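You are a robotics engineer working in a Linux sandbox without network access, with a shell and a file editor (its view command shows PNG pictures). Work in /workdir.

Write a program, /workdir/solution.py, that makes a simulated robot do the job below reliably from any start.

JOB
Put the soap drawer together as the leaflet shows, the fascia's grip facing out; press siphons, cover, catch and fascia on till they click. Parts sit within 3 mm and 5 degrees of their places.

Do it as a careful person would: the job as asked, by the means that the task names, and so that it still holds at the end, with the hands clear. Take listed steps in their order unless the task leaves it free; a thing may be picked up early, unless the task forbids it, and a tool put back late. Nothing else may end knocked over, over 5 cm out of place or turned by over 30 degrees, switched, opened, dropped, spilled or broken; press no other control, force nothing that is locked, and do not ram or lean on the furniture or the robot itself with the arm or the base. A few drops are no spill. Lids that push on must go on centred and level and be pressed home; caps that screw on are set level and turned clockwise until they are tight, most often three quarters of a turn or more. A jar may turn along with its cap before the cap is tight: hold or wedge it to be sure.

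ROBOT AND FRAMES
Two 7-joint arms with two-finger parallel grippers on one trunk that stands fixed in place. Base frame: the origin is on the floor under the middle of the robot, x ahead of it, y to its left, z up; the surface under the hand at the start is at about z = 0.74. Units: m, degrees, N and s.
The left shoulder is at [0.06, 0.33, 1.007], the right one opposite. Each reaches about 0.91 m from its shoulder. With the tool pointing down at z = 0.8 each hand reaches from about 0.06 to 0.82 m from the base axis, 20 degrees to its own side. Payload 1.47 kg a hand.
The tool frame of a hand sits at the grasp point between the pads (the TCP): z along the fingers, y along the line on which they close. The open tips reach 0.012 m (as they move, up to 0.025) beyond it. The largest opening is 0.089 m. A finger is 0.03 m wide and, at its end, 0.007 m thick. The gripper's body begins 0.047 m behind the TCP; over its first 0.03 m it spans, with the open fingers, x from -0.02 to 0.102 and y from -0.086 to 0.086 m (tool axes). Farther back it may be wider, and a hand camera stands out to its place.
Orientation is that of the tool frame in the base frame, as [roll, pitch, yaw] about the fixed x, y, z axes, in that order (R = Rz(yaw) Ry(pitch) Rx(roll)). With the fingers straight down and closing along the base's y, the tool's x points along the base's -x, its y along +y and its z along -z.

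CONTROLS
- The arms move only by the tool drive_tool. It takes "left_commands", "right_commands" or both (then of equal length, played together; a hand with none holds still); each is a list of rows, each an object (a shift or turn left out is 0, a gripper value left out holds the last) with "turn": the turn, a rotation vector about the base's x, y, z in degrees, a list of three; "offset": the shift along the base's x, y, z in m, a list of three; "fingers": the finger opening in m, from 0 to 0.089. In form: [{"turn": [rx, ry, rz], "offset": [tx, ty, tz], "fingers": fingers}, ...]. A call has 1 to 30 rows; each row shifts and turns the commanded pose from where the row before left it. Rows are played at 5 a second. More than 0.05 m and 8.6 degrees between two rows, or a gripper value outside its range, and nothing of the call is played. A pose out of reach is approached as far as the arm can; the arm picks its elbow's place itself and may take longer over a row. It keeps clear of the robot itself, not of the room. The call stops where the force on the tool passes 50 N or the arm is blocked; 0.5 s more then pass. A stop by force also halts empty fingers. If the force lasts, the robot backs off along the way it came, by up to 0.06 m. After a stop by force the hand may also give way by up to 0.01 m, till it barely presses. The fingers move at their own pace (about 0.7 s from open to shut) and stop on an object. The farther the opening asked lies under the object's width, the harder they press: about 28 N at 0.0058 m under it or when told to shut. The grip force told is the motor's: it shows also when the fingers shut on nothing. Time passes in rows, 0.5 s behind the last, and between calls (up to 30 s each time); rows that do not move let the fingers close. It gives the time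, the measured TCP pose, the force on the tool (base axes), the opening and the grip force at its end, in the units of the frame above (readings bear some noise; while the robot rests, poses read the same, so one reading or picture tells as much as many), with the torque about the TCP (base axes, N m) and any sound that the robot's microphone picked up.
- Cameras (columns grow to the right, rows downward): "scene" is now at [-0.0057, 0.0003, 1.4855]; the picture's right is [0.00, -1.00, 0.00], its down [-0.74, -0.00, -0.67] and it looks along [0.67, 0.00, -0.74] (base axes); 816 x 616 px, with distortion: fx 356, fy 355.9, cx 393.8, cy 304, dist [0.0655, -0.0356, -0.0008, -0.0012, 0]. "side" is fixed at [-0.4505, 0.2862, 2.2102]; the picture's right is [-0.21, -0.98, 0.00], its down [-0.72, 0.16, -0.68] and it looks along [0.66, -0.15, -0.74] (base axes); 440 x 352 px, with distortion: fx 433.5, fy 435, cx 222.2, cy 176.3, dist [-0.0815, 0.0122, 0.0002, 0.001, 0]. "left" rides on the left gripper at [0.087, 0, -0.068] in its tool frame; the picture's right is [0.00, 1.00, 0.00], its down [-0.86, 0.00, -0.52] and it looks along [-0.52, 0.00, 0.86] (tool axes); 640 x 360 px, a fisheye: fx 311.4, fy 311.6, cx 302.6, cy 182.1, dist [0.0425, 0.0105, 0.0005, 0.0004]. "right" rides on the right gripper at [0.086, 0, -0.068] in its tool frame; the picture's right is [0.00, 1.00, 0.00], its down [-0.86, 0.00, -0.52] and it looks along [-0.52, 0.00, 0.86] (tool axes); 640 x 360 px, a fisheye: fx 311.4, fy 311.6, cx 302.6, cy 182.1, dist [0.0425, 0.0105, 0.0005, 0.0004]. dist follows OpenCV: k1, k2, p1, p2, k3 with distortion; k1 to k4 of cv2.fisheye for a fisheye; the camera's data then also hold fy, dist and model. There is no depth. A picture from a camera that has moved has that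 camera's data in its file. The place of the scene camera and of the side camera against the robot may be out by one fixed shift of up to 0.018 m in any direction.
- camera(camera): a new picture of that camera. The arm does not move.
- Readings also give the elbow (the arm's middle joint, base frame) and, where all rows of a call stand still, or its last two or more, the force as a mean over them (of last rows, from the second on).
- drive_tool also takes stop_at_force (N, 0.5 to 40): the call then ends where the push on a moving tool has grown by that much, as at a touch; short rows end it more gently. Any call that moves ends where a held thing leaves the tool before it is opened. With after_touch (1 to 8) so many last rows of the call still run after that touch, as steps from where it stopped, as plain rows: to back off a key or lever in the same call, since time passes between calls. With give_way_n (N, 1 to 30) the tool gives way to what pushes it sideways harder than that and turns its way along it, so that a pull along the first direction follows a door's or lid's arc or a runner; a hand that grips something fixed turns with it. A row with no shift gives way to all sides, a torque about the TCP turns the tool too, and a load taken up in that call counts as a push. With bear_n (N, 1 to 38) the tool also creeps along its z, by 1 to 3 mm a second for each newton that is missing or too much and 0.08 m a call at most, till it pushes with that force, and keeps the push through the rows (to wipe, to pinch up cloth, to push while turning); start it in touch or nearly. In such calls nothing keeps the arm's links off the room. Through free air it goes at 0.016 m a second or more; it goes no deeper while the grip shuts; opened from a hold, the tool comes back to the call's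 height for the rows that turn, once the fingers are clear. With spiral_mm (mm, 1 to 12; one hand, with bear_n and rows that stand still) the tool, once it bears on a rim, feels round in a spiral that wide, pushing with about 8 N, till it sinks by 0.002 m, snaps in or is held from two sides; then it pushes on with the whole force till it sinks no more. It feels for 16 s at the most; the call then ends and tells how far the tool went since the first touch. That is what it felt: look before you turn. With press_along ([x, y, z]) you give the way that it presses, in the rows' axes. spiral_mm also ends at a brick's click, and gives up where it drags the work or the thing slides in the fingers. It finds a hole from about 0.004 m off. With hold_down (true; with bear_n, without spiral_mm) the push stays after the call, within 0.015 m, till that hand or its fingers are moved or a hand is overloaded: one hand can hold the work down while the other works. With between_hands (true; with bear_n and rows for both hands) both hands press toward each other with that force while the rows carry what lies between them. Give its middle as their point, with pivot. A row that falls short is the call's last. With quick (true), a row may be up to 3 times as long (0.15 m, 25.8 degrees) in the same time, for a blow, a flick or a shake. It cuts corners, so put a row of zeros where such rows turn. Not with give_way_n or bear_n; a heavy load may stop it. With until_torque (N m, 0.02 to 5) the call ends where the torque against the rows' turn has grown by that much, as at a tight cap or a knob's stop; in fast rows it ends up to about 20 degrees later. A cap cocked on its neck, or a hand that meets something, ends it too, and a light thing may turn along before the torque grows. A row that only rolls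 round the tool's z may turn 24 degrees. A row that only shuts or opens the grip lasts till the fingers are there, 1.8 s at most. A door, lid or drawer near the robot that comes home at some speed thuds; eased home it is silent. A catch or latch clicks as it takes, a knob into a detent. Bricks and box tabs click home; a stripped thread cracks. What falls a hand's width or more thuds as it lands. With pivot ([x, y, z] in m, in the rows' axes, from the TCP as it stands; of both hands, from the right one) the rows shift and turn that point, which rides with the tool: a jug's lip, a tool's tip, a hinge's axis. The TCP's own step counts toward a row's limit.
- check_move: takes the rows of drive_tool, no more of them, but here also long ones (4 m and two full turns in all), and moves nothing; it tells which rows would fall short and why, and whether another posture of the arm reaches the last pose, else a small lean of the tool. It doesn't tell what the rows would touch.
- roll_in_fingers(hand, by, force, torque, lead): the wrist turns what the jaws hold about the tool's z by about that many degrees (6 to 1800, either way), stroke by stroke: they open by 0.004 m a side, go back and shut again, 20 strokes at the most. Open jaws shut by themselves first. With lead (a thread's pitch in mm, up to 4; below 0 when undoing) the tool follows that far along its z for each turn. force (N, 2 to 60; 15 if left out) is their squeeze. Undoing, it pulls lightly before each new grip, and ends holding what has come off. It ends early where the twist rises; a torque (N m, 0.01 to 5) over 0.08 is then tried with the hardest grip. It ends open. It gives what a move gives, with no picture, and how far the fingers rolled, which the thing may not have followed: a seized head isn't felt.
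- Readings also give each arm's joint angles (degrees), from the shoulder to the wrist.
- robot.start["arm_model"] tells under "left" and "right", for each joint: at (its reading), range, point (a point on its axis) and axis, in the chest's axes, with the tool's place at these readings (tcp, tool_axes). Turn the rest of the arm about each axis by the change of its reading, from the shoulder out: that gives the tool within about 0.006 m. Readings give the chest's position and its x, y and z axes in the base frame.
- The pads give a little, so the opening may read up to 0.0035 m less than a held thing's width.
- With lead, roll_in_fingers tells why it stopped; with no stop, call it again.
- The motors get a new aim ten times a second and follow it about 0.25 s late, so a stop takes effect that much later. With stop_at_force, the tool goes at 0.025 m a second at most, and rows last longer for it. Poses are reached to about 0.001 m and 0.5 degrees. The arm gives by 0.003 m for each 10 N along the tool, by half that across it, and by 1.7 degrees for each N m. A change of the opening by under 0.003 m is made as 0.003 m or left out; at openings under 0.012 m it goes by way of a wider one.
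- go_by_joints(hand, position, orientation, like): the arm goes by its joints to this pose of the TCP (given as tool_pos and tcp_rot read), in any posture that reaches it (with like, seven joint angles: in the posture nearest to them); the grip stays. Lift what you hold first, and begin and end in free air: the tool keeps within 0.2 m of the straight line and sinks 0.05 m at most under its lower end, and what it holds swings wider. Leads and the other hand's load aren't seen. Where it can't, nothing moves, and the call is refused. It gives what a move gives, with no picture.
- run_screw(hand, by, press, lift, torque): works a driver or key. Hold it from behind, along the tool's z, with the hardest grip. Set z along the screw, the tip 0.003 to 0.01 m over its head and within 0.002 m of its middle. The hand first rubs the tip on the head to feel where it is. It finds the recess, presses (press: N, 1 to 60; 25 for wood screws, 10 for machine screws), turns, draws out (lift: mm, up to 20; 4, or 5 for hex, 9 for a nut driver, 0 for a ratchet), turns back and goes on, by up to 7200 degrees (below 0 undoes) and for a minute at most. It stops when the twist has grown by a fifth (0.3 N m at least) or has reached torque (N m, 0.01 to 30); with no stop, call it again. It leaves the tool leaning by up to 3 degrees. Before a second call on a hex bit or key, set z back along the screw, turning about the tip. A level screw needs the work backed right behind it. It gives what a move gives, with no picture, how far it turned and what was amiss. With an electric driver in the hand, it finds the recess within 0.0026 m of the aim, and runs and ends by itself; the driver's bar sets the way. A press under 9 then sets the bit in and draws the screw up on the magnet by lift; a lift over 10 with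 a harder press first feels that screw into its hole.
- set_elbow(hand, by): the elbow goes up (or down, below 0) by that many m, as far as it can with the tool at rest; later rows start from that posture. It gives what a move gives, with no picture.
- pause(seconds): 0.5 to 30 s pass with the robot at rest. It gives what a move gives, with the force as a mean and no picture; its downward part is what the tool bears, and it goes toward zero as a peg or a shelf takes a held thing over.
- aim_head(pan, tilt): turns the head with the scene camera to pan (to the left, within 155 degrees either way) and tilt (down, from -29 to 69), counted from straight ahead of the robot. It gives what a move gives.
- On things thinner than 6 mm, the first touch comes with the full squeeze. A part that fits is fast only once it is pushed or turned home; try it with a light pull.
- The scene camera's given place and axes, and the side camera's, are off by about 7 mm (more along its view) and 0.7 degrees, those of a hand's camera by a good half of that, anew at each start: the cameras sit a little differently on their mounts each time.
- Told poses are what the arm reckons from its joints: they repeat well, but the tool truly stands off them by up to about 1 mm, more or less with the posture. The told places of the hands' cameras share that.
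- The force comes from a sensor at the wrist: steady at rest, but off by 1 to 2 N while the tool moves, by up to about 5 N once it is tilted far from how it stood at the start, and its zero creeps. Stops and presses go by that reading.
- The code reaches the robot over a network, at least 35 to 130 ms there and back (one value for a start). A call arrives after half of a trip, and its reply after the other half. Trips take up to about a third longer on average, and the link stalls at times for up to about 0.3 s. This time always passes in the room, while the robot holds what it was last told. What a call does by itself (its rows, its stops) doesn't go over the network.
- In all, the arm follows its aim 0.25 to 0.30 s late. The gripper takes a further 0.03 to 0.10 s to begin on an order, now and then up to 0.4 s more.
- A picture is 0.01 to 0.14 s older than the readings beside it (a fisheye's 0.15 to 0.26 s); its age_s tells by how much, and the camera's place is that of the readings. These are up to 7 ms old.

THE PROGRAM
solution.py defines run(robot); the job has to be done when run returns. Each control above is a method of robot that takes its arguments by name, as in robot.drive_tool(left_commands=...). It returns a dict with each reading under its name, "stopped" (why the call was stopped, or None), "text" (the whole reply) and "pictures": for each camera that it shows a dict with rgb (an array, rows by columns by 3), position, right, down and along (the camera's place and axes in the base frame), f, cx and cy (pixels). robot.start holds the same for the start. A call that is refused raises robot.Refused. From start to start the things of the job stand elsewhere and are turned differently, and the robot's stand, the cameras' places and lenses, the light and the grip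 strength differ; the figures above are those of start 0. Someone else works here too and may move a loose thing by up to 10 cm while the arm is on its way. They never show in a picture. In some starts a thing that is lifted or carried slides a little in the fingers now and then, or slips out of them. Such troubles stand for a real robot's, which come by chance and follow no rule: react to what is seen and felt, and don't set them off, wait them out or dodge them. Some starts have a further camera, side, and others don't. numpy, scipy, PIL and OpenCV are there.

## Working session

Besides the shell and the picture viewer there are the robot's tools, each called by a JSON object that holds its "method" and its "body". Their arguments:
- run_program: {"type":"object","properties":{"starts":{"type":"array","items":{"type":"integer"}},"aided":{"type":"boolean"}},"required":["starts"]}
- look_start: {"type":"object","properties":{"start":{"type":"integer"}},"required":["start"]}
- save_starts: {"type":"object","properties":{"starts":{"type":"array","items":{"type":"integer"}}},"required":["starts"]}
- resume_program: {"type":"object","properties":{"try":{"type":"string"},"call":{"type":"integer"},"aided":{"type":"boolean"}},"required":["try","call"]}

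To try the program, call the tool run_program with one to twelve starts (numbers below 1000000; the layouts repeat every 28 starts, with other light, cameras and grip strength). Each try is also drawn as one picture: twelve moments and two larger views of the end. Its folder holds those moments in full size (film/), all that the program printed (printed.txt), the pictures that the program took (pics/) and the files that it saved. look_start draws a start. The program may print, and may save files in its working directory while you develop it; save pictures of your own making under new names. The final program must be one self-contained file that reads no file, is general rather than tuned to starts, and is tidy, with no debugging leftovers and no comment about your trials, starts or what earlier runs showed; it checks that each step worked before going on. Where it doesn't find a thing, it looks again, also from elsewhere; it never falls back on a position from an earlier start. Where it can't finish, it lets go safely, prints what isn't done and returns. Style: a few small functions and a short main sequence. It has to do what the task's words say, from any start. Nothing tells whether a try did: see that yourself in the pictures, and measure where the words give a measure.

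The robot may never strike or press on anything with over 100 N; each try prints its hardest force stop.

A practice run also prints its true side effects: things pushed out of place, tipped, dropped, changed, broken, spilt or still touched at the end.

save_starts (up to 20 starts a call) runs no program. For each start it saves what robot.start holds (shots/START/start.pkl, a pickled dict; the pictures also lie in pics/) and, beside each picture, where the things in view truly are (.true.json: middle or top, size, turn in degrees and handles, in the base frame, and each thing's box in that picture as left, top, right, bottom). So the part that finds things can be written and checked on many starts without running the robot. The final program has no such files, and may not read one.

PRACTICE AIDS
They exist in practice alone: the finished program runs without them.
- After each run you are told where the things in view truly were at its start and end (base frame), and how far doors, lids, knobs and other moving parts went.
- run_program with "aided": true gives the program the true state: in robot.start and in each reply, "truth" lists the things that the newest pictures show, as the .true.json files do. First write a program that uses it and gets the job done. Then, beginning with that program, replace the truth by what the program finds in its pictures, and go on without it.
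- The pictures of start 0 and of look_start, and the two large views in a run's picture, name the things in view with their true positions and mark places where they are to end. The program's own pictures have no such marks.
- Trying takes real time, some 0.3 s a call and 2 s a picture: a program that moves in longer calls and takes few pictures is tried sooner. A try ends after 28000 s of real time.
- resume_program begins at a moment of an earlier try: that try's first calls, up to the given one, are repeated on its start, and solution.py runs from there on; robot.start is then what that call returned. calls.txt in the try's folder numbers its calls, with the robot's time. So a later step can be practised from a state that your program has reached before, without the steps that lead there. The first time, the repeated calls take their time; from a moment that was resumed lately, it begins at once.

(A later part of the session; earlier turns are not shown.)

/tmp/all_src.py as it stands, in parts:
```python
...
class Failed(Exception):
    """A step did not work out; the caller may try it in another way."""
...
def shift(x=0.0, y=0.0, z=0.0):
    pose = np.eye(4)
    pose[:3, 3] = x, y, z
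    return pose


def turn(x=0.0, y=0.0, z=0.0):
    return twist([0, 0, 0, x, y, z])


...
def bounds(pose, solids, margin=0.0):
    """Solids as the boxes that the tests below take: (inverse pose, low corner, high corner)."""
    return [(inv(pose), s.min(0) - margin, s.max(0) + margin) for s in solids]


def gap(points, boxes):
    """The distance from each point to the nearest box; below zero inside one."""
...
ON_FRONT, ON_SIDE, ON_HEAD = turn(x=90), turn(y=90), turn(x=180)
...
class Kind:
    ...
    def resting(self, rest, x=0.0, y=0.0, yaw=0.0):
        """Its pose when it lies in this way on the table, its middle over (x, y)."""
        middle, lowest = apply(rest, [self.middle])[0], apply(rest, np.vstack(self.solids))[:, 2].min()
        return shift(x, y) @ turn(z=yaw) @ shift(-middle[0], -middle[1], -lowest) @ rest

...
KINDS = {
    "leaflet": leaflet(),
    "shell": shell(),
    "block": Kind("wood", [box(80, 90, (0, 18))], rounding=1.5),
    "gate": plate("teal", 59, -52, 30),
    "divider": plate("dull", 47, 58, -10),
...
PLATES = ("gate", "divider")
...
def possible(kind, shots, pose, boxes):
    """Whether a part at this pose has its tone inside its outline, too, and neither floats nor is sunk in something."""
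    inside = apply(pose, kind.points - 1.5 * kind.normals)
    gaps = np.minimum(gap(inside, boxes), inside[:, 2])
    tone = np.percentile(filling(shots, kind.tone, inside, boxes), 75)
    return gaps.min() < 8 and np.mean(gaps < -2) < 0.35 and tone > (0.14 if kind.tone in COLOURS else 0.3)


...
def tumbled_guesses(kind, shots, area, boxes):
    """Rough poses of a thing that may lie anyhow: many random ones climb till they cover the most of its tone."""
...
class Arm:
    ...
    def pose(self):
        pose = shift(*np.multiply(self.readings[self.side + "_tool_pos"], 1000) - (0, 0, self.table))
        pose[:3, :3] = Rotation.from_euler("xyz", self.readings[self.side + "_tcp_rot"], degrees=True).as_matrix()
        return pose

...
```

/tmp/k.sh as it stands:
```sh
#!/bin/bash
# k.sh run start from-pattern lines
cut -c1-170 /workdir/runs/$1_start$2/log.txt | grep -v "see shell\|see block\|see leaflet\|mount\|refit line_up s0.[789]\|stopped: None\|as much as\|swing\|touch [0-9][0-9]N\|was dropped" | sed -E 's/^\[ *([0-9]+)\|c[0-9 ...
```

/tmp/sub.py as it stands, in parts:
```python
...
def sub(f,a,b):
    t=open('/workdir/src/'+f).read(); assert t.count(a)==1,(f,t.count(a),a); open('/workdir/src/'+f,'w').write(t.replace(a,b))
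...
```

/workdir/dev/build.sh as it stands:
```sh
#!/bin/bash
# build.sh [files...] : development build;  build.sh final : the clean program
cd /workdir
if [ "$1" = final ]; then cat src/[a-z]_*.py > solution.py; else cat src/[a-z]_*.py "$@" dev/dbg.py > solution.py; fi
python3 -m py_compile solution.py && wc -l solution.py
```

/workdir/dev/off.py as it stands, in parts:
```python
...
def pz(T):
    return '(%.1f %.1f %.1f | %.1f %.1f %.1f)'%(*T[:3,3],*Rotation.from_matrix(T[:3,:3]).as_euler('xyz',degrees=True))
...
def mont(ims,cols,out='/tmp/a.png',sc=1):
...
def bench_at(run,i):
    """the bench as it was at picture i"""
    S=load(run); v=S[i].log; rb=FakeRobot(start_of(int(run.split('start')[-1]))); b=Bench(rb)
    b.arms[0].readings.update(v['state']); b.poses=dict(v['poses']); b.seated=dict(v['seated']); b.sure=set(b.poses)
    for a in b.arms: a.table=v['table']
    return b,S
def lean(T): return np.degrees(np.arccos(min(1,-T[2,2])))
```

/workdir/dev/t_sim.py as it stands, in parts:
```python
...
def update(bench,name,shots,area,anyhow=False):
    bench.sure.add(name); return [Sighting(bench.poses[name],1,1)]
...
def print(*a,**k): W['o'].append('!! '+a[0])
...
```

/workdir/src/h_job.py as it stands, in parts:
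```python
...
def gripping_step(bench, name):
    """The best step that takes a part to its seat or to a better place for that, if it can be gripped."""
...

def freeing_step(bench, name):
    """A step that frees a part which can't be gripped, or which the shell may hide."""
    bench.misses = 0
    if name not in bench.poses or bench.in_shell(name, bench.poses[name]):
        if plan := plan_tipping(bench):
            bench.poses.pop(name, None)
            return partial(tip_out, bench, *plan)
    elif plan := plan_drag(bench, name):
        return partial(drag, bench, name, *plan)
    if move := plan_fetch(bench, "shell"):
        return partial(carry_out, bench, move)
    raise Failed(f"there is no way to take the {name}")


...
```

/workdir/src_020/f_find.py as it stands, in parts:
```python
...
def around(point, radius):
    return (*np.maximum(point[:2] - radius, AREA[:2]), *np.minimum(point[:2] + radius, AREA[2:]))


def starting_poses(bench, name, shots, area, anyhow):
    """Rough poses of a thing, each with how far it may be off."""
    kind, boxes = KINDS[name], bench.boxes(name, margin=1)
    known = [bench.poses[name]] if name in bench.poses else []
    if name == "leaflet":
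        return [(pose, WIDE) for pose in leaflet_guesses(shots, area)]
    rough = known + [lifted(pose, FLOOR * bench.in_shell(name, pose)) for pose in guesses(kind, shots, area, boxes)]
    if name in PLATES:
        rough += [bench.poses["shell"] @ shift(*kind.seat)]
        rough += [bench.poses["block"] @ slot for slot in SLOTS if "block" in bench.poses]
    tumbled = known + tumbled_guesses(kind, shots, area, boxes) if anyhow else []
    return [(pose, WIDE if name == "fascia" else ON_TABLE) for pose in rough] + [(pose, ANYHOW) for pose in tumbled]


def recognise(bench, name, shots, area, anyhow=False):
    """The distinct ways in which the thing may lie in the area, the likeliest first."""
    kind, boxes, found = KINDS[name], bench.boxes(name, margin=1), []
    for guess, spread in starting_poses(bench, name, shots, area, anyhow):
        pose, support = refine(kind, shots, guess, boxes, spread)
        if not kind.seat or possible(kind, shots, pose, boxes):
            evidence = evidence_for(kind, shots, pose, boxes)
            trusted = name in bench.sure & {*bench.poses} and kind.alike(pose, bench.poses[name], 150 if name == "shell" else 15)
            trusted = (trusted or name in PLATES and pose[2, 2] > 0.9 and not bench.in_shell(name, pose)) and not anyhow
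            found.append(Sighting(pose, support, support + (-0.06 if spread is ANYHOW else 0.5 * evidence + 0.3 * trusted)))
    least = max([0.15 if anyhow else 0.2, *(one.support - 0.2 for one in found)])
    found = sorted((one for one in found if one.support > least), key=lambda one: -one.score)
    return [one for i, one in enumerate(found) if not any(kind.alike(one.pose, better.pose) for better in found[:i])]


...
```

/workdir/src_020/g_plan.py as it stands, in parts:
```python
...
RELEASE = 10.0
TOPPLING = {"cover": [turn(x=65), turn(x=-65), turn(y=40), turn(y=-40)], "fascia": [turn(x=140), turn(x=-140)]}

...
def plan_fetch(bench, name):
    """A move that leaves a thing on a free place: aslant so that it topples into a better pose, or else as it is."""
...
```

```bash
cd /workdir; cat > /tmp/e1.py <<'EOF'
exec(open('/tmp/sub.py').read())
sub('src/h_job.py','''    if move := plan_fetch(bench, "shell"):
        return partial(carry_out, bench, move)
    raise Failed(f"there is no way to take the {name}")''','''    if move := plan_fetch(bench, neighbour(bench, name)):
        return partial(carry_out, bench, move)
    raise Failed(f"there is no way to take the {name}")''')
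sub('src/h_job.py','''def freeing_step(bench, name):''','''def neighbour(bench, name):
    """Of the things that may be moved aside, the one that is nearest to a part."""
    centre = KINDS[name].centre(bench.poses.get(name, bench.poses["shell"]))
    others = [other for other in bench.poses if other not in (name, "leaflet", "block", *PLATES)]
    return min(others, key=lambda other: gap(centre, bounds(bench.poses[other], KINDS[other].solids)))


def freeing_step(bench, name):''')
sub('src/g_plan.py','''TOPPLING = {"cover": [turn(x=65), turn(x=-65), turn(y=40), turn(y=-40)], "fascia": [turn(x=140), turn(x=-140)]}''',
'''TOPPLING = {"cover": [turn(x=65), turn(x=-65), turn(y=40), turn(y=-40)], "fascia": [turn(x=140), turn(x=-140)],
            **{name: [turn(x=30) @ turn(y=angle) for angle in (0, 90, -90, 125, -125)] for name in PLATES}}''')
sub('src/f_find.py','''        rough += [bench.poses["block"] @ slot for slot in SLOTS if "block" in bench.poses]
    tumbled = known + tumbled_guesses(kind, shots, area, boxes) if anyhow else []
''','''        rough += [bench.poses["block"] @ slot for slot in SLOTS if "block" in bench.poses]
        known += [bench.poses["block"] @ slot @ kind.resting(ON_SIDE, x, 0, yaw)
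                  for slot in SLOTS for x in (-8, 8) for yaw in (0, 180) if "block" in bench.poses]
    tumbled = known + tumbled_guesses(kind, shots, area, boxes) if anyhow else []
''')
sub('src/f_find.py','''        if not kind.seat or possible(kind, shots, pose, boxes):
''','''        on_edge = name in PLATES and max(abs(pose[2, 1]), pose[2, 2]) < 0.7
        if support > 0.38 * on_edge and (not kind.seat or possible(kind, shots, pose, boxes)):
''')
EOF
python3 /tmp/e1.py; cd dev; python3 - <<'EOF'
exec(open('/workdir/dev/off.py').read())
bench, S = bench_at('020_start149', 19)
t=time.time(); st=freeing_step(bench,'divider'); print(st.func.__name__, st.args[1].grasp.name, pz(st.args[1].target), time.time()-t)
bench, S = bench_at('020_start149', 41)
print(pz(bench.poses['gate']))
t=time.time(); st=gripping_step(bench,'gate'); m=st.args[1]; print(st.func.__name__, m.grasp.name, m.cost, m.grasp.width, lean(m.grasp.tool), pz(m.target), lean(m.target@inv(m.grasp.hold)), time.time()-t)
for run,idx in (('020_start150',(16,17,18,19)),('020_start150',(24,25,26,27)),('020_start150',(35,36,37))):
    bench, S = bench_at(run, idx[-1])
    t=time.time(); f=recognise(bench,'divider',[S[i] for i in idx],around(np.array([724,265.]),150),True)
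    print([(round(o.support,2),round(o.score,2),pz(shift(*KINDS['divider'].centre(o.pose)-o.pose[:3,3])@o.pose)) for o in f[:3]], time.time()-t)
EOF
```

```text
carry_out shell (440.0 90.0 0.0 | 0.0 0.0 -29.4) 2.575101375579834
(507.5 496.9 50.6 | 179.8 55.0 145.4)
carry_out gate 1.749385285030498 6.0 20.021542034650242 (506.4 496.1 50.6 | 179.8 55.0 145.4) 20.021542034650228 3.524439811706543
[(np.float64(0.24), np.float64(0.24), '(723.7 265.1 38.9 | 0.0 0.0 79.7)'), (np.float64(0.18), np.float64(0.18), '(594.5 127.1 23.5 | 26.9 90.0 0.0)'), (np.float64(0.18), np.float64(0.18), '(594.4 130.7 23.5 | -145.5 90.0 0.0)')] 10.833043813705444
[(np.float64(0.27), np.float64(0.27), '(725.6 265.7 38.9 | 0.0 0.0 76.8)'), (np.float64(0.29), np.float64(0.23), '(562.7 371.8 37.0 | 72.6 44.4 93.8)'), (np.float64(0.25), np.float64(0.19), '(566.9 375.3 35.0 | 47.0 -7.6 27.8)')] 10.90339183807373
[(np.float64(0.38), np.float64(0.32), '(722.2 266.8 33.4 | -3.7 -1.2 79.2)')] 8.06125020980835Traceback (most recent call last):
  File "/tmp/e1.py", line 2, in <module>
    sub('src/h_job.py','''    if move := plan_fetch(bench, "shell"):
    ~~~^^^^^^^^^^^^^^^^^^^^^^^^^^^^^^^^^^^^^^^^^^^^^^^^^^^^^^^^^^^^^
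            return partial(carry_out, bench, move)
            ^^^^^^^^^^^^^^^^^^^^^^^^^^^^^^^^^^^^^^
        raise Failed(f"there is no way to take the {name}")''','''    if move := plan_fetch(bench, neighbour(bench, name)):
        ^^^^^^^^^^^^^^^^^^^^^^^^^^^^^^^^^^^^^^^^^^^^^^^^^^^^^^^^^^^^^^^^^^^^^^^^^^^^^^^^^^^^^^^^^^^^^^^^^^^^^^^^^^^^^^^^^^^
            return partial(carry_out, bench, move)
            ^^^^^^^^^^^^^^^^^^^^^^^^^^^^^^^^^^^^^^
        raise Failed(f"there is no way to take the {name}")''')
        ^^^^^^^^^^^^^^^^^^^^^^^^^^^^^^^^^^^^^^^^^^^^^^^^^^^^^^^
  File "<string>", line 3, in sub
FileNotFoundError: [Errno 2] No such file or directory: '/workdir/src/src/h_job.py'
<sys>:0: UserWarning: Gimbal lock detected. Setting third angle to zero since it is not possible to uniquely determine all angles.
```

```bash
cd /workdir; sed -i "s#sub('src/#sub('#" /tmp/e1.py; python3 /tmp/e1.py; cd dev; cat > /tmp/t1.py <<'EOF'
exec(open('/workdir/dev/off.py').read())
bench, S = bench_at('020_start149', 19)
t=time.time(); st=freeing_step(bench,'divider'); print(st.func.__name__, st.args[1].grasp.name, pz(st.args[1].target), time.time()-t)
bench, S = bench_at('020_start149', 41)
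print(pz(bench.poses['gate']))
t=time.time(); st=gripping_step(bench,'gate'); m=st.args[1]; print(st.func.__name__, m.grasp.name, m.cost, m.grasp.width, lean(m.grasp.tool), pz(m.target), lean(m.target@inv(m.grasp.hold)), time.time()-t)
for run,idx in (('020_start150',(16,17,18,19)),('020_start150',(24,25,26,27)),('020_start150',(35,36,37))):
    bench, S = bench_at(run, idx[-1])
    t=time.time(); f=recognise(bench,'divider',[S[i] for i in idx],around(np.array([724,265.]),150),True)
    print([(round(float(o.support),2),round(float(o.score),2),pz(shift(*KINDS['divider'].centre(o.pose)-o.pose[:3,3])@o.pose)) for o in f[:3]], time.time()-t)
print(pz(bench.poses['block']))
mont([cv2.resize(S[i].rgb,None,fx=1.2,fy=1.2) for i in (16,17,18,19)],2)
EOF
python3 - < /tmp/t1.py 2>&1 | grep -v Gimbal
```

```text
carry_out blue siphon (500.9 318.2 10.0 | 90.0 0.0 -2.8) 2.5054304599761963
(507.5 496.9 50.6 | 179.8 55.0 145.4)
carry_out gate 1.7367464504106185 6.0 35.02132899608565 (512.5 449.8 26.5 | 90.0 60.0 150.0) 29.999999999999993 5.011791467666626
[(0.66, 0.6, '(727.3 276.3 30.0 | 1.9 84.0 79.4)'), (0.48, 0.42, '(723.9 261.0 28.5 | -178.9 84.2 78.5)')] 12.208621263504028
[(0.48, 0.42, '(726.9 276.6 29.1 | 20.3 84.1 97.3)'), (0.41, 0.35, '(728.1 278.3 26.0 | -47.7 87.7 -148.8)'), (0.32, 0.26, '(729.1 264.4 33.7 | 3.6 -0.2 68.4)')] 11.949689388275146
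[(0.58, 0.52, '(726.7 277.3 31.6 | 6.9 84.4 84.1)')] 9.751429796218872
(703.6 270.9 0.0 | 0.0 0.0 77.2)
```

View /tmp/a.png

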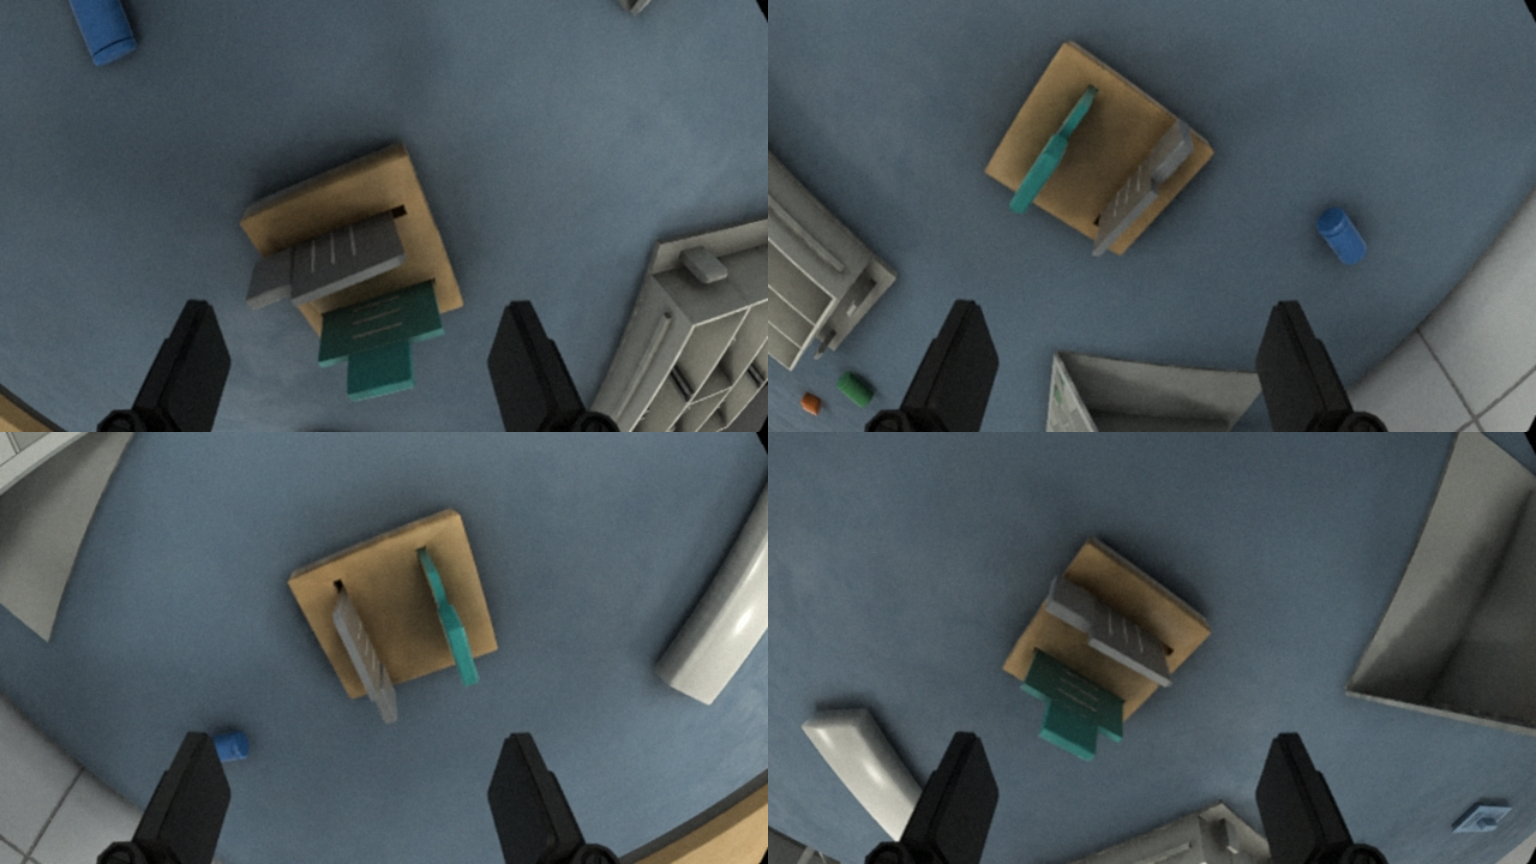

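```bash
cd /workdir/dev; cat > /tmp/t2.py <<'EOF'
exec(open('/workdir/dev/off.py').read())
bench, S = bench_at('020_start150', 19)
f=update(bench,'divider',[S[i] for i in (16,17,18,19)],around(np.array([724,265.]),150),True)
print([round(float(o.support),2) for o in f], 'divider' in bench.sure)
t=time.time(); st=gripping_step(bench,'divider') or freeing_step(bench,'divider'); m=st.args[1]; print(st.func.__name__, m.grasp.name, m.cost, m.grasp.width, lean(m.grasp.tool), pz(m.target), lean(m.target@inv(m.grasp.hold)), time.time()-t)
# the look from just above, as in pick
for i in (16,17,18,19):
    f=recognise(bench,'divider',[S[i]],around(np.array([724,265.]),150))
    print(i,[(round(float(o.support),2),round(float(o.score),2),round(float(o.pose[2,2]),2)) for o in f[:3]])
EOF
python3 - < /tmp/t2.py 2>&1 | grep -v Gimbal; (python3 - 0 gate divider < t_reg.py | tail -4) ; sed -n 1,40p t_sim.py
```

```text
[0.66, 0.48] True
insert divider 2.0731527057447217 6.0 8.97647434309312 (477.1 154.6 24.0 | 0.0 0.0 -116.6) 75.0 0.37927913665771484
16 [(0.74, 1.04, 0.1)]
17 [(0.63, 0.93, 0.1)]
18 [(0.57, 0.87, 0.1)]
19 [(0.7, 1.0, 0.1)]
58 38 gate []
58 56 gate []
65 32 gate [(np.float64(0.25), np.float64(0.55), 1, 6)]
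{'divider': 'YYYYYY', 'gate': 'Y--YNYYYYY'}
"""kinematic dry run of the whole job with perfect perception"""
exec(open('/workdir/dev/t_plan.py').read().replace('from off import *',"exec(open('/workdir/dev/off.py').read())").split("if __name__")[0])
import warnings; warnings.filterwarnings('ignore')
W={}
PATIENCE=100
def setpose(arm,p):
    r=arm.readings; r[arm.side+'_tool_pos']=(p[:3,3]+(0,0,arm.table))/1000
    r[arm.side+'_tcp_rot']=Rotation.from_matrix(p[:3,:3]).as_euler('xyz',degrees=True)
    j,s=arm.postures(p[None])
    r[arm.side+'_joint angles']=j[0]
def _move(self,*poses,pace=30,opening=None,**k):
    if opening is not None: self.readings[self.side+'_width']=opening/1000
    setpose(self,poses[-1])
def _play(self,rows,**k):
    p=self.pose
    for r in rows:
        p=shift(*(p[:3,3]+1000*np.array(r.get('offset',[0,0,0]))))@turn(*r.get('turn',[0,0,0]))@shift(*-p[:3,3])@p
        if 'fingers' in r: self.readings[self.side+'_width']=r['fingers']
    setpose(self,p)
Arm.move=_move; Arm.play=_play; Arm.can_follow=lambda s,p:True; Arm.swing=lambda s,p,j:(setpose(s,p),W['o'].append('swing'))
class _S:
    def __init__(s,a): s.tool=a.pose
Arm.snap=lambda s:_S(s); Arm.call=lambda s,*a,**k:None
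def update(bench,name,shots,area,anyhow=False):
    bench.sure.add(name); return [Sighting(bench.poses[name],1,1)]
def recognise(bench,name,shots,area,anyhow=False): return [Sighting(bench.poses[name],1,1)]
def refine(kind,shots,pose,*a): return pose,1
def seen_hold(arm,shot): return arm.held.hold
def close_on(bench,arm,grasp,origin): arm.readings[arm.side+'_width']=grasp.width/1000; arm.held=replace(grasp,origin=origin); bench.carrier=(arm,grasp)
def touch(arm,goal,force,pace=1):
    setpose(arm,lifted(goal,3 if force==3 else 5 if force==5 else 10 if force==4 else 0)); return force in (3,4,5)
def press(arm,f): arm.heard='snap'*bool(f); return True
def sits(b,n): return True
def _w(name,f):
    g=globals()[name]
    def h(*a): W['o'].append(f(*a)); return g(*a)
    globals()[name]=h
_w('carry_out',lambda b,m:'MOVE %s %s'%(m.grasp.name,show(m)))
_w('insert',lambda b,m:'ins %s %s'%(m.grasp.name,show(m)))
_w('hand_over',lambda b,u,d:'hand %s / %s'%(show(u),show(d)))
```

```bash
cd /workdir; cp -r src src_021; bash dev/build.sh dev/p_plates.py
```

```text
1963 solution.py
```

{"method": "run_program", "body": {"starts": [149,150,153], "aided": true}}

```text
start 149: the program ran to its end; ended at 336 s after 181 calls; force stops 0; side effects: none; picture: runs/021_start149/film.png
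truly, at the start (base frame, m): soap drawer shell middle [0.565, 0.086, 0.766], turned -90.0 degrees; liquid gate middle [0.644, 0.421, 0.778], turned -101.0 degrees; prewash divider middle [0.687, 0.413, 0.778], turned -101.0 degrees; blue siphon middle [0.597, 0.289, 0.75], turned -123.0 degrees; green siphon middle [0.65, -0.083, 0.752], turned 176.0 degrees; softener cover middle [0.537, -0.113, 0.753], turned 24.0 degrees; release catch middle [0.441, -0.179, 0.749], turned -73.0 degrees; drawer fascia middle [0.76, 0.168, 0.751], turned 80.0 degrees; slotted block middle [0.665, 0.417, 0.749], turned -11.0 degrees
truly, at the end (base frame, m): soap drawer shell middle [0.565, 0.086, 0.766], turned -90.0 degrees; liquid gate middle [0.606, 0.137, 0.778], turned 91.0 degrees; prewash divider middle [0.567, 0.027, 0.778], turned 91.0 degrees; blue siphon middle [0.497, 0.357, 0.75], turned -34.0 degrees; green siphon middle [0.65, -0.083, 0.752], turned 176.0 degrees; softener cover middle [0.537, -0.113, 0.753], turned 24.0 degrees; release catch middle [0.441, -0.179, 0.749], turned -73.0 degrees; drawer fascia middle [0.76, 0.168, 0.751], turned 80.0 degrees; slotted block middle [0.665, 0.417, 0.749], turned -12.0 degrees
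Trying again, as the divider was dropped for practice.
Trying again, as the gate was dropped for practice.
The soap drawer is together.

start 150: the program ran to its end; ended at 1499 s after 782 calls; force stops 0; side effects: none; picture: runs/021_start150/film.png
truly, at the start (base frame, m): soap drawer shell middle [0.453, 0.102, 0.766], turned 63.0 degrees; liquid gate middle [0.683, 0.278, 0.778], turned -103.0 degrees; prewash divider middle [0.726, 0.268, 0.778], turned -103.0 degrees; blue siphon middle [0.866, 0.289, 0.75], turned 160.0 degrees; green siphon middle [0.547, -0.082, 0.752], turned 137.0 degrees; softener cover middle [0.66, -0.299, 0.753], turned 7.0 degrees; release catch middle [0.459, -0.206, 0.749], turned 177.0 degrees; drawer fascia middle [0.475, 0.398, 0.751], turned 33.0 degrees
truly, at the end (base frame, m): soap drawer shell middle [0.453, 0.102, 0.766], turned 63.0 degrees; liquid gate middle [0.392, 0.075, 0.778], turned 63.0 degrees; prewash divider middle [0.411, -0.09, 0.743], turned 149.0 degrees; blue siphon middle [0.866, 0.289, 0.75], turned 160.0 degrees; green siphon middle [0.547, -0.082, 0.752], turned 137.0 degrees; softener cover middle [0.66, -0.299, 0.753], turned 7.0 degrees; release catch middle [0.459, -0.206, 0.749], turned 177.0 degrees; drawer fascia middle [0.518, 0.365, 0.751], turned 36.0 degrees
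eft hand did not arrive: stopped in row 3 (left hand): the force on the tool changed by as much as was asked; the commanded pose now lies on the row's line, as far along as the tool got.
Trying again, as the left hand did not arrive: it fell short.
Trying again, as the gate was dropped for practice.
Trying again, as the left hand did not arrive: stopped in row 5 (left hand): the force on the tool changed by as much as was asked; the commanded pose now lies on the row's line, as far along as the tool got.
Trying again, as the left hand did not arrive: it fell short.
Trying again, as the left hand did not arrive: stopped in row 5 (left hand): the force on the tool changed by as much as was asked; the commanded pose now lies on the row's line, as far along as the tool got.
Trying again, as the left hand did not arrive: it fell short.
Trying again, as the left hand did not arrive: stopped in row 5 (left hand): the force on the tool changed by as much as was asked; the commanded pose now lies on the row's line, as far along as the tool got.
Trying again, as the left hand did not arrive: stopped in row 4 (left hand): the force on the tool changed by as much as was asked; the commanded pose now lies on the row's line, as far along as the tool got.
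Trying again, as the left hand did not arrive: stopped in row 5 (left hand): the force on the tool changed by as much as was asked; the commanded pose now lies on the row's line, as far along as the tool got.
Trying again, as the left hand did not arrive: it fell short.
Trying again, as the left hand did not arrive: stopped in row 4 (left hand): the force on the tool changed by as much as was asked; the commanded pose now lies on the row's line, as far along as the tool got.
Trying again, as the left hand did not arrive: stopped in row 6 (left hand): the force on the tool changed by as much as was asked; the commanded pose now lies on the row's line, as far along as the tool got.
Trying again, as the left hand did not arrive: stopped in row 5 (left hand): the force on the tool changed by as much as was asked; the commanded pose now lies on the row's line, as far along as the tool got.
Trying again, as the left hand did not arrive: stopped in row 6 (left hand): the force on the tool changed by as much as was asked; the commanded pose now lies on the row's line, as far along as the tool got.
Trying again, as the left hand did not arrive: it fell short.
Stopping, as the divider could not be put in place.
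Not home: divider

start 153: the program ran to its end; ended at 541 s after 281 calls; force stops 0; side effects: none; picture: runs/021_start153/film.png
truly, at the start (base frame, m): soap drawer shell middle [0.618, -0.02, 0.766], turned 179.0 degrees; liquid gate middle [0.696, 0.278, 0.778], turned -80.0 degrees; prewash divider middle [0.739, 0.286, 0.778], turned -80.0 degrees; blue siphon middle [0.775, 0.023, 0.75], turned -7.0 degrees; green siphon middle [0.489, -0.186, 0.752], turned 13.0 degrees; softener cover middle [0.748, -0.275, 0.753], turned -34.0 degrees; release catch middle [0.605, -0.214, 0.749], turned -102.0 degrees; drawer fascia middle [0.767, 0.188, 0.751], turned -156.0 degrees
truly, at the end (base frame, m): soap drawer shell middle [0.48, 0.042, 0.766], turned 178.0 degrees; liquid gate middle [0.531, -0.001, 0.778], turned -2.0 degrees; prewash divider middle [0.423, 0.042, 0.778], turned 178.0 degrees; blue siphon middle [0.775, 0.023, 0.75], turned -7.0 degrees; green siphon middle [0.489, -0.186, 0.752], turned 13.0 degrees; softener cover middle [0.748, -0.275, 0.753], turned -34.0 degrees; release catch middle [0.605, -0.214, 0.749], turned -102.0 degrees; drawer fascia middle [0.767, 0.188, 0.751], turned -156.0 degrees
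Trying again, as the divider did not end in its seat.
Trying again, as the gate was dropped for practice.
The soap drawer is together.
```

```bash
cd /workdir; /tmp/k.sh 021 150 "MOVE|INSERT" 400 | grep -v "see cover\|see fascia\|see green\|see blue\|see catch\|poor hold" | cut -c1-150 | head -70
```

```text
123 p12 INSERT divider l c0.8 lean 0>0 w28 g0.0 at(476,154)
143 p13 DROPPED divider (497.5 157.0 163.7 | -179.9 0.4 25.5)
168 p16 see divider [] true(584 322 34 y71 t180)
176 p17 see divider [] true(584 322 34 y71 t180)
191 p18 see ANY divider s0.27/0.21 t84 (461.1 315.5 31) y-57 sure true(584 322 34 y71 t180)
218 p19 see ANY divider s0.72/0.66 t180 (583.5 321.6 32) y-109 sure true(584 322 34 y71 t180)
218 p19 MOVE divider l c2.7 lean 28>39 w6 g1.4 at(540,241)
251 p20 touch 3N True z 28.4 left 4.1 
263 p20 touch 3N True z 36.6 left 3.3 
270 p21 see divider s0.69/0.69 t90 (537.8 257.0 3) y-167 sure true(539 257 3 y13 t88)
270 p21 MOVE divider l c3.9 lean 15>15 w28 g0.4 at(513,240)
285 p22 touch 3N True z 25.0 left 3.0 
296 p22 touch 3N True z 27.5 left 3.2 
302 p23 see divider s0.79/1.09 t90 (531.0 269.3 3) y150 sure true(530 269 3 y-30 t88)
302 p23 INSERT divider l c2.4 lean 58>32 w28 g1.4 at(477,154)
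349 p27 see divider s0.75/0.75 t90 (531.1 268.7 3) y150 sure true(530 269 3 y-30 t88)
356 p28 see divider s0.66/0.96 t90 (530.9 269.0 3) y149 sure true(530 269 3 y-30 t88)
356 p28 INSERT divider l c4.5 lean 58>32 w28 g1.4 at(477,155)
370 p29 !! Failed: the left hand did not arrive: it fell short
403 p32 see gate s0.69/0.99 t0 (683.4 276.4 39) y77 sure true(683 278 38 y-103 t0)
410 p33 see gate s0.54/0.84 t0 (682.7 276.5 39) y77 sure true(683 278 38 y-103 t0)
410 p33 INSERT gate l c0.7 lean 0>0 w28 g0.0 at(392,74)
428 p34 DROPPED gate (475.8 96.5 169.8 | -179.7 0.3 23.8)
446 p37 see gate [] true(686 346 11 y93 t90)
458 p38 see gate [] true(686 346 11 y93 t90)
464 p39 see ANY gate s0.73/0.67 t114 (652.2 273.5 40) y178 sure true(686 346 11 y93 t90)
482 p40 see ANY gate s0.80/0.74 t90 (684.1 345.1 10) y-87 sure true(686 346 11 y93 t90)
482 p40 DRAG gate left (684.0 345.0 37.3 | 180.0 -0.0 -1.4) [0. 0.] [-12.4 99.7]
501 p40 touch 4N True z 39.6 left 27.3 
509 p41 see gate s0.35/0.35 t90 | s0.31/0.31 t90 (688.3 343.7 3) y85 sure true(686 346 11 y93 t90)
516 p42 see gate s0.22/0.52 t90 (688.3 342.3 3) y86 sure true(686 346 11 y93 t90)
525 p43 see ANY gate s0.72/0.66 t90 (684.9 344.8 11) y-86 sure true(686 346 11 y93 t90)
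525 p43 DRAG gate left (685.0 345.0 38.3 | 180.0 0.0 -91.4) [0. 0.] [-12.4 99.7]
549 p43 touch 4N True z 42.2 left 28.9 
557 p44 see gate s0.42/0.42 t90 | s0.35/0.35 t90 (684.5 345.4 3) y-88 sure true(687 347 11 y93 t90)
564 p45 see gate s0.26/0.56 t90 (683.7 344.7 3) y-93 sure true(687 347 11 y93 t90)
571 p46 see ANY gate s0.77/0.71 t90 (685.2 345.6 10) y-87 sure true(687 347 11 y93 t90)
571 p46 DRAG gate left (685.0 346.0 37.3 | -180.0 0.0 88.5) [0. 0.] [-12.5 99.7]
591 p46 touch 4N True z 41.4 left 29.1 
599 p47 see gate [] sure true(687 348 11 y92 t90)
606 p48 see gate s0.38/0.38 t90 | s0.23/0.23 t90 (685.0 345.4 3) y-90 sure true(687 348 11 y92 t90)
614 p49 see ANY gate s0.75/0.69 t91 (685.4 346.6 10) y-88 sure true(687 348 11 y92 t90)
614 p49 DRAG gate left (685.0 347.0 37.3 | 180.0 0.0 -121.6) [0. 0.] [-12.7 99.7]
635 p49 touch 4N True z 40.3 left 28.0 
644 p50 see divider s0.72/0.72 t90 (531.1 269.1 3) y150 sure true(531 268 3 y-30 t88)
644 p50 MOVE divider l c5.9 lean 15>15 w28 g0.4 at(333,-90)
686 p54 see divider s0.62/0.62 t90 (531.3 268.4 3) y149 sure true(531 268 3 y-30 t88)
693 p55 see divider s0.64/0.94 t90 (531.1 268.8 3) y150 sure true(531 268 3 y-30 t88)
693 p55 INSERT divider l c6.4 lean 58>32 w28 g1.4 at(477,154)
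709 p56 !! Failed: the left hand did not arrive: it fell short
741 p59 see divider s0.59/0.59 t90 (539.4 254.5 3) y152 sure true(539 254 3 y-28 t88)
748 p60 see divider s0.63/0.93 t90 (539.3 254.6 3) y152 sure true(539 254 3 y-28 t88)
748 p60 MOVE divider l c7.5 lean 15>15 w28 g0.4 at(530,305)
797 p64 see divider s0.71/0.71 t90 (539.6 254.3 3) y153 sure true(539 254 3 y-28 t88)
805 p65 see divider s0.63/0.93 t90 (539.2 254.4 3) y152 sure true(539 254 3 y-28 t88)
805 p65 DRAG divider left (539.0 254.0 30.3 | 180.0 0.0 -111.0) [0. 0.] [37.4 44.7]
813 p65 touch 4N True z 30.1 left 24.8 
819 p66 see divider s0.61/0.91 t90 (569.1 287.6 3) y152 sure true(569 287 3 y-28 t88)
819 p66 INSERT divider l c2.8 lean 58>32 w28 g1.4 at(476,154)
833 p67 !! Failed: the left hand did not arrive: it fell short
866 p70 see divider s0.64/0.64 t90 (571.8 281.3 3) y158 sure true(572 281 3 y-23 t88)
873 p71 see divider s0.61/0.91 t90 (571.7 281.4 3) y157 sure true(572 281 3 y-23 t88)
873 p71 MOVE divider l c7.6 lean 15>15 w28 g0.4 at(530,305)
919 p75 see gate s0.78/0.78 t90 (687.2 353.2 3) y-90 sure true(688 354 3 y89 t88)
926 p76 see gate s0.62/0.92 t90 (686.9 352.5 3) y-91 sure true(688 354 3 y89 t88)
926 p76 DRAG gate left (687.0 352.0 30.3 | 180.0 0.0 88.0) [0. 0.] [-13.6 99.6]
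934 p76 touch 4N True z 28.5 left 23.2 
942 p77 see gate s0.69/0.99 t90 (676.2 440.7 3) y-91 sure true(678 442 3 y89 t88)
942 p77 INSERT gate l c3.6 lean 45>45 w28 g1.1 at(392,74)
955 p78 touch 3N True z 25.8 left 3.5 
```

```bash
cd /workdir; cat src/d_arm.py | sed -n 1,186p
```

```text
# ---------------------------------------------------------------- arms

TABLE = 740.0
OPEN = 88.0
CAMERA = (87, 0, -68)


def tip_depth(opening):
    """How far the finger tips reach beyond the TCP; they swing on 55 mm links."""
    return np.sqrt(55 ** 2 - (opening / 2 - 9) ** 2) - 30


def finger_solids(opening):
    tip, inner = tip_depth(opening), opening / 2
    return [solid * (1, side, 1) for side in (-1, 1)
            for solid in (box(33, (inner - 1, inner + 15), (tip - 45, tip + 1.5)),
                          box(33, (inner - 3, inner + 27), (-90, tip - 39)))]


def hand_balls(opening):
    """Balls (x, y, z, radius) in the tool frame that cover fingers, links, body and camera."""
    tip, inner = tip_depth(opening), opening / 2
    half = [(x, inner + y, tip - z, 0) for x in (-15, -7.5, 0, 7.5, 15)
            for y, z in ((0, 0), (7, 0), (13, 11), (0, 22), (13, 25), (14, 38))]
    half += [(0, inner + 12, tip - 47, 14), (0, inner + 27, tip - 57, 12), (0, inner + 40, tip - 68, 12),
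             (0, 27, -70, 30), (0, 17, -120, 38)]
    middle = [(0, 0, -70, 30), (0, 0, -170, 42), (0, 0, -215, 50), (0, 0, -260, 50),
              (-45, 0, -100, 24), (90, 0, -82, 21), (58, 0, -105, 10)]
    return np.vstack([half, np.multiply(half, (1, -1, 1, 1)), middle])


def rows_between(a, b, pace):
    """Drive rows for the straight way from pose a to pose b, at `pace` mm a row at most."""
    offset, spin = difference(a, b)
    count = max(1, int(np.ceil(max(norm(offset) / pace, norm(spin) / 8.4))))
    return [{"offset": (offset / count / 1000).tolist(), "turn": (spin / count).tolist()}] * count


class Arm:
    """One arm: its kinematics, its latest readings and its plain moves."""

    def __init__(self, robot, side, readings):
        self.robot, self.side, self.readings = robot, side, readings
        model = robot.start["arm_model"][side]
        chest = np.eye(4)
        chest[:3, :3] = np.transpose(robot.start["chest axes"])
        chest[:3, 3] = np.multiply(robot.start["chest position"], 1000) - (0, 0, TABLE)
        self.zero, self.limits = np.array(model["at"]), np.array(model["range"])
        self.points = apply(chest, np.multiply(model["point"], 1000))
        self.axes = unit(np.array(model["axis"]) @ chest[:3, :3].T)
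        self.flange = chest @ shift(*np.multiply(model["tcp"], 1000))
        self.flange[:3, :3] = chest[:3, :3] @ np.transpose(model["tool_axes"])
        self.shoulder = self.points[0]
        self.table = TABLE
        self.mount = np.eye(4)
        self.table_colour = None
        self.held = None
        self.heard = ""

    @property
    def pose(self):
        pose = shift(*np.multiply(self.readings[self.side + "_tool_pos"], 1000) - (0, 0, self.table))
        pose[:3, :3] = Rotation.from_euler("xyz", self.readings[self.side + "_tcp_rot"], degrees=True).as_matrix()
        return pose

    @property
    def joints(self):
        return np.array(self.readings[self.side + "_joint angles"])

    @property
    def opening(self):
        return self.readings[self.side + "_width"] * 1000

    @property
    def squeeze(self):
        return self.readings[self.side + "_grip_force"]

    def forward(self, joints):
        """The tool poses and the joints' points and axes for rows of joint angles."""
        chain = np.tile(np.eye(4), (len(joints), 1, 1))
        points, axes = [], []
        for point, axis, angles in zip(self.points, self.axes, (joints - self.zero).T):
            points.append(chain[:, :3, :3] @ point + chain[:, :3, 3])
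            axes.append(chain[:, :3, :3] @ axis)
            chain[:, :3, :3] = chain[:, :3, :3] @ Rotation.from_rotvec(np.outer(angles, axis), degrees=True).as_matrix()
            chain[:, :3, 3] = points[-1] - chain[:, :3, :3] @ point
        return chain @ self.flange, np.stack(points, 1), np.stack(axes, 1)

    def postures(self, poses):
        """Elbow-up joint angles for the poses, and the strain of each (infinite out of reach)."""
        out = poses[:, :3, 3] - 150 * poses[:, :3, 2] - self.shoulder
        joints = np.tile([0.0, 20, 0, 100, 0, 70, 0], (len(poses), 1))
        joints[:, 0] = np.degrees(np.arctan2(out[:, 1], out[:, 0])) * self.axes[0, 2]
        reached, _, axes = self.forward(joints)
        sine = (np.cross(reached[:, :3, 0], poses[:, :3, 0]) * axes[:, 6]).sum(1)
        joints[:, 6] = np.degrees(np.arctan2(sine, (reached[:, :3, 0] * poses[:, :3, 0]).sum(1)))
        for step in range(30):
            reached, points, axes = self.forward(joints)
            offset, spin = difference(reached, poses)
            error = np.hstack([offset / 5, spin])
            jacobian = np.dstack([np.radians(np.cross(axes, reached[:, None, :3, 3] - points)) / 5, axes])
            ease = -joints * (0, 0, 0.3, 0, 0.08, 0, 0)
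            ease[:, 6] = np.clip(joints[:, 6], -145, 145) - joints[:, 6]
            ease *= step < 24
            error_left = error - np.einsum("nji,nj->ni", jacobian, ease)
            gram = np.swapaxes(jacobian, 1, 2) @ jacobian + 1e-3 * np.eye(6)
            change = ease + (jacobian @ np.linalg.solve(gram, error_left[..., None]))[..., 0]
            joints += change / np.maximum(1, abs(change).max(1, keepdims=True) / 20)
            joints[:, 3] = np.maximum(joints[:, 3], 38)
            joints[:, 6] = (joints[:, 6] + 180) % 360 - 180
        margin = np.minimum(joints - self.limits[:, 0], self.limits[:, 1] - joints).min(1)
        strain = (np.maximum(0, 70 - joints[:, 3]) / 20) ** 2 + (np.maximum(0, 35 - margin) / 20) ** 2
        strain += (np.maximum(0, 25 - joints[:, 5]) / 40) ** 2 + (joints[:, 4] / 120) ** 2
        wrist, half_span = points[:, 5, :2], abs(self.shoulder[1])
        from_trunk = np.hypot(wrist[:, 0] - self.shoulder[0], np.maximum(0, abs(wrist[:, 1]) - half_span))
        strain += (np.maximum(0, 260 - norm(wrist - self.shoulder[:2], axis=1)) / 50) ** 2
        strain += (np.maximum(0, 220 - from_trunk) / 35) ** 2
        strain += self.crossing(poses[:, :3, 3])
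        return joints, np.where((norm(error, axis=1) < 0.2) & (margin > 10), strain, np.inf)

    def crossing(self, points):
        """The strain of reaching far over to the other arm's side."""
        return (np.maximum(0, -np.sign(self.shoulder[1]) * points[..., 1] - 130) / 70) ** 2

    def link_balls(self, joints):
        """Centres of the balls, 55 mm in radius, that cover forearm and wrist."""
        points = self.forward(joints)[1]
        elbow, wrist, last = points[:, 3], points[:, 5], points[:, 6]
        return np.stack([elbow, (elbow + wrist) / 2, (elbow + 4 * wrist) / 5, wrist, (wrist + last) / 2], 1)

    def call(self, control, **arguments):
        try:
            reply = getattr(self.robot, control)(**arguments)
        except self.robot.Refused as refusal:
            raise Failed(f"the {self.side} arm's {control} was refused: {refusal}")
        self.readings.update(reply)
        self.heard += " ".join(line for line in reply["text"].splitlines() if "heard" in line)
        if "left the tool" in (reply.get("stopped") or "") and self.held:
            name, self.held = self.held.name, None
            raise Failed(f"the {name} slipped out of the fingers")
        return reply

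    def can_follow(self, poses):
        """Asks the robot whether the tool gets through these poses in straight lines."""
        steps = [difference(a, b) for a, b in zip([self.pose, *poses], poses)]
        rows = [{"offset": (offset / 1000).tolist(), "turn": spin.tolist()} for offset, spin in steps]
        try:
            return "fall short" not in self.robot.check_move(**{self.side + "_commands": rows})["text"]
        except self.robot.Refused:
            return False

    def play(self, rows, **options):
        """Plays drive rows; returns why they were stopped, if they were."""
        for first in range(0, len(rows), 30):
            reply = self.call("drive_tool", **{self.side + "_commands": rows[first:first + 30]}, **options)
            if reply["stopped"]:
                return reply["stopped"]
        return None

    def move(self, *poses, pace=30, opening=None, **options):
        """Goes through the poses in straight lines, and makes sure of having arrived."""
        rows = [row for a, b in zip([self.pose, *poses], poses) for row in rows_between(a, b, pace)]
        if opening is not None:
            rows[0] = {**rows[0], "fingers": opening / 1000}
        stopped = self.play(rows + [{"offset": [0, 0, 0]}] * 2 * (pace > 10), **options)
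        distance, angle = apart(self.pose, poses[-1])
        if stopped or distance > 5 or angle > 2.5:
            raise Failed(f"the {self.side} hand did not arrive: {stopped or 'it fell short'}")

    def swing(self, pose, joints):
        """Goes to the pose by the joints, in the posture nearest to the given one."""
        self.call("go_by_joints", hand=self.side, like=joints.tolist(),
                  position=((pose[:3, 3] + (0, 0, self.table)) / 1000).tolist(),
                  orientation=Rotation.from_matrix(pose[:3, :3]).as_euler("xyz", degrees=True).tolist())

    def grip(self, opening):
        self.play([{"fingers": float(np.clip(opening, 0, OPEN)) / 1000}])

    def snap(self):
        self.call("pause", seconds=0.5)
        shot = Shot(self, self.call("camera", camera=self.side)["pictures"][self.side])
        if self.table_colour is None:
            self.table_colour = table_colour(shot)
        return shot
```

```bash
cd /workdir; cut -c1-230 runs/021_start150/log.txt | grep -v "see \|mount" | awk '/\[ *30[0-9]\|/{p=1} p' | head -48 | sed -E 's/the force on the tool changed by as much as was asked.*/FORCE/; s/ +/ /g'; tail -22 runs/021_start150/log.txt | grep -v "see " | cut -c1-160
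```

```text
[302|c145|p23] INSERT divider l c2.4 lean 58>32 w28 g1.4 at(477,154)
[317|c152|p24] !! Failed: the left hand did not arrive: stopped in row 3 (left hand): FORCE
[356|c176|p28] INSERT divider l c4.5 lean 58>32 w28 g1.4 at(477,155)
[370|c182|p29] !! Failed: the left hand did not arrive: it fell short
[410|c206|p33] INSERT gate l c0.7 lean 0>0 w28 g0.0 at(392,74)
[428|c216|p34] DROPPED gate (475.8 96.5 169.8 | -179.7 0.3 23.8)
[428|c216|p34] !! Failed: the gate was dropped for practice
[482|c245|p40] DRAG gate left (684.0 345.0 37.3 | 180.0 -0.0 -1.4) [0. 0.] [-12.4 99.7]
[501|c248|p40] touch 4N True z 39.6 left 27.3 
[525|c262|p43] DRAG gate left (685.0 345.0 38.3 | 180.0 0.0 -91.4) [0. 0.] [-12.4 99.7]
[549|c265|p43] touch 4N True z 42.2 left 28.9 
[571|c279|p46] DRAG gate left (685.0 346.0 37.3 | -180.0 0.0 88.5) [0. 0.] [-12.5 99.7]
[591|c282|p46] touch 4N True z 41.4 left 29.1 
[614|c296|p49] DRAG gate left (685.0 347.0 37.3 | 180.0 0.0 -121.6) [0. 0.] [-12.7 99.7]
[635|c299|p49] touch 4N True z 40.3 left 28.0 
[644|c305|p50] MOVE divider l c5.9 lean 15>15 w28 g0.4 at(333,-90)
[657|c311|p51] !! Failed: the left hand did not arrive: stopped in row 5 (left hand): FORCE
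[693|c334|p55] INSERT divider l c6.4 lean 58>32 w28 g1.4 at(477,154)
[709|c340|p56] !! Failed: the left hand did not arrive: it fell short
[748|c363|p60] MOVE divider l c7.5 lean 15>15 w28 g0.4 at(530,305)
[768|c370|p61] !! Failed: the left hand did not arrive: stopped in row 5 (left hand): FORCE
[805|c393|p65] DRAG divider left (539.0 254.0 30.3 | 180.0 0.0 -111.0) [0. 0.] [37.4 44.7]
[813|c396|p65] touch 4N True z 30.1 left 24.8 
[819|c402|p66] INSERT divider l c2.8 lean 58>32 w28 g1.4 at(476,154)
[833|c408|p67] !! Failed: the left hand did not arrive: it fell short
[873|c432|p71] MOVE divider l c7.6 lean 15>15 w28 g0.4 at(530,305)
[890|c439|p72] !! Failed: the left hand did not arrive: stopped in row 5 (left hand): FORCE
[926|c462|p76] DRAG gate left (687.0 352.0 30.3 | 180.0 0.0 88.0) [0. 0.] [-13.6 99.6]
[934|c465|p76] touch 4N True z 28.5 left 23.2 
[942|c471|p77] INSERT gate l c3.6 lean 45>45 w28 g1.1 at(392,74)
[955|c478|p78] touch 3N True z 25.8 left 3.5 
[970|c486|p79] hold gate w28.0 s 0.26 d [2.1 0.3 2.7] [ 0. -0.9 -0.5] est(391 73 93 t1) true(391 74 95 y64 t2)
[970|c486|p79] refit line_up s0.80 [ 0.3 -0.7 -0.4] [-0.3 -0. -0.3]
[980|c494|p80] DONE gate DOUBT true(392 75 38 y63 t0) true(453 102 26 y63 t0)
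[992|c501|p81] refit sits s0.80 [-0.7 0.5 0.7] [0.2 0.4 0.1]
[992|c501|p81] SITS gate True true(392 75 38 y63 t0) true(453 102 26 y63 t0)
[1002|c507|p82] MOVE divider l c5.5 lean 35>35 w28 g0.9 at(350,445)
[1015|c513|p83] !! Failed: the left hand did not arrive: stopped in row 4 (left hand): FORCE
[1052|c536|p87] MOVE divider l c5.6 lean 15>15 w28 g0.4 at(410,-125)
[1066|c542|p88] !! Failed: the left hand did not arrive: stopped in row 5 (left hand): FORCE
[1103|c565|p92] INSERT divider l c4.5 lean 58>32 w28 g1.4 at(477,154)
[1118|c571|p93] !! Failed: the left hand did not arrive: it fell short
[1158|c594|p97] DRAG divider left (579.0 266.0 30.3 | 180.0 0.0 97.0) [0. 0.] [-49.6 6.2]
[1167|c597|p97] touch 4N True z 30.6 left 25.3 
[1174|c603|p98] MOVE divider l c5.8 lean 35>35 w28 g0.9 at(315,-60)
[1188|c610|p99] !! Failed: the left hand did not arrive: stopped in row 4 (left hand): FORCE
[1227|c634|p103] MOVE divider l c6.6 lean 28>28 w28 g0.7 at(333,-90)
[1242|c640|p104] !! Failed: the left hand did not arrive: stopped in row 6 (left hand): FORCE
[1343|c702|p114] MOVE divider l c6.1 lean 28>28 w28 g0.7 at(410,-125)
[1356|c708|p115] !! Failed: the left hand did not arrive: stopped in row 6 (left hand): the force on the tool changed by as much as was asked; the commanded pos
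[1392|c731|p119] MOVE divider l c6.8 lean 28>28 w28 g0.7 at(393,-120)
[1407|c737|p120] !! Failed: the left hand did not arrive: it fell short
[1447|c761|p124] MOVE divider l c6.8 lean 35>35 w28 g0.9 at(427,-60)
[1469|c769|p125]   touch 3N True z 26.4 left 3.3 
[1489|c777|p125]   touch 3N True z 28.5 left 3.1 
[1492|c780|p125] !! Failed: the divider could not be put in place
[1499|c782|p125] seated ['gate']
[1499|c782|p125] END real 3968 cpu 364
```

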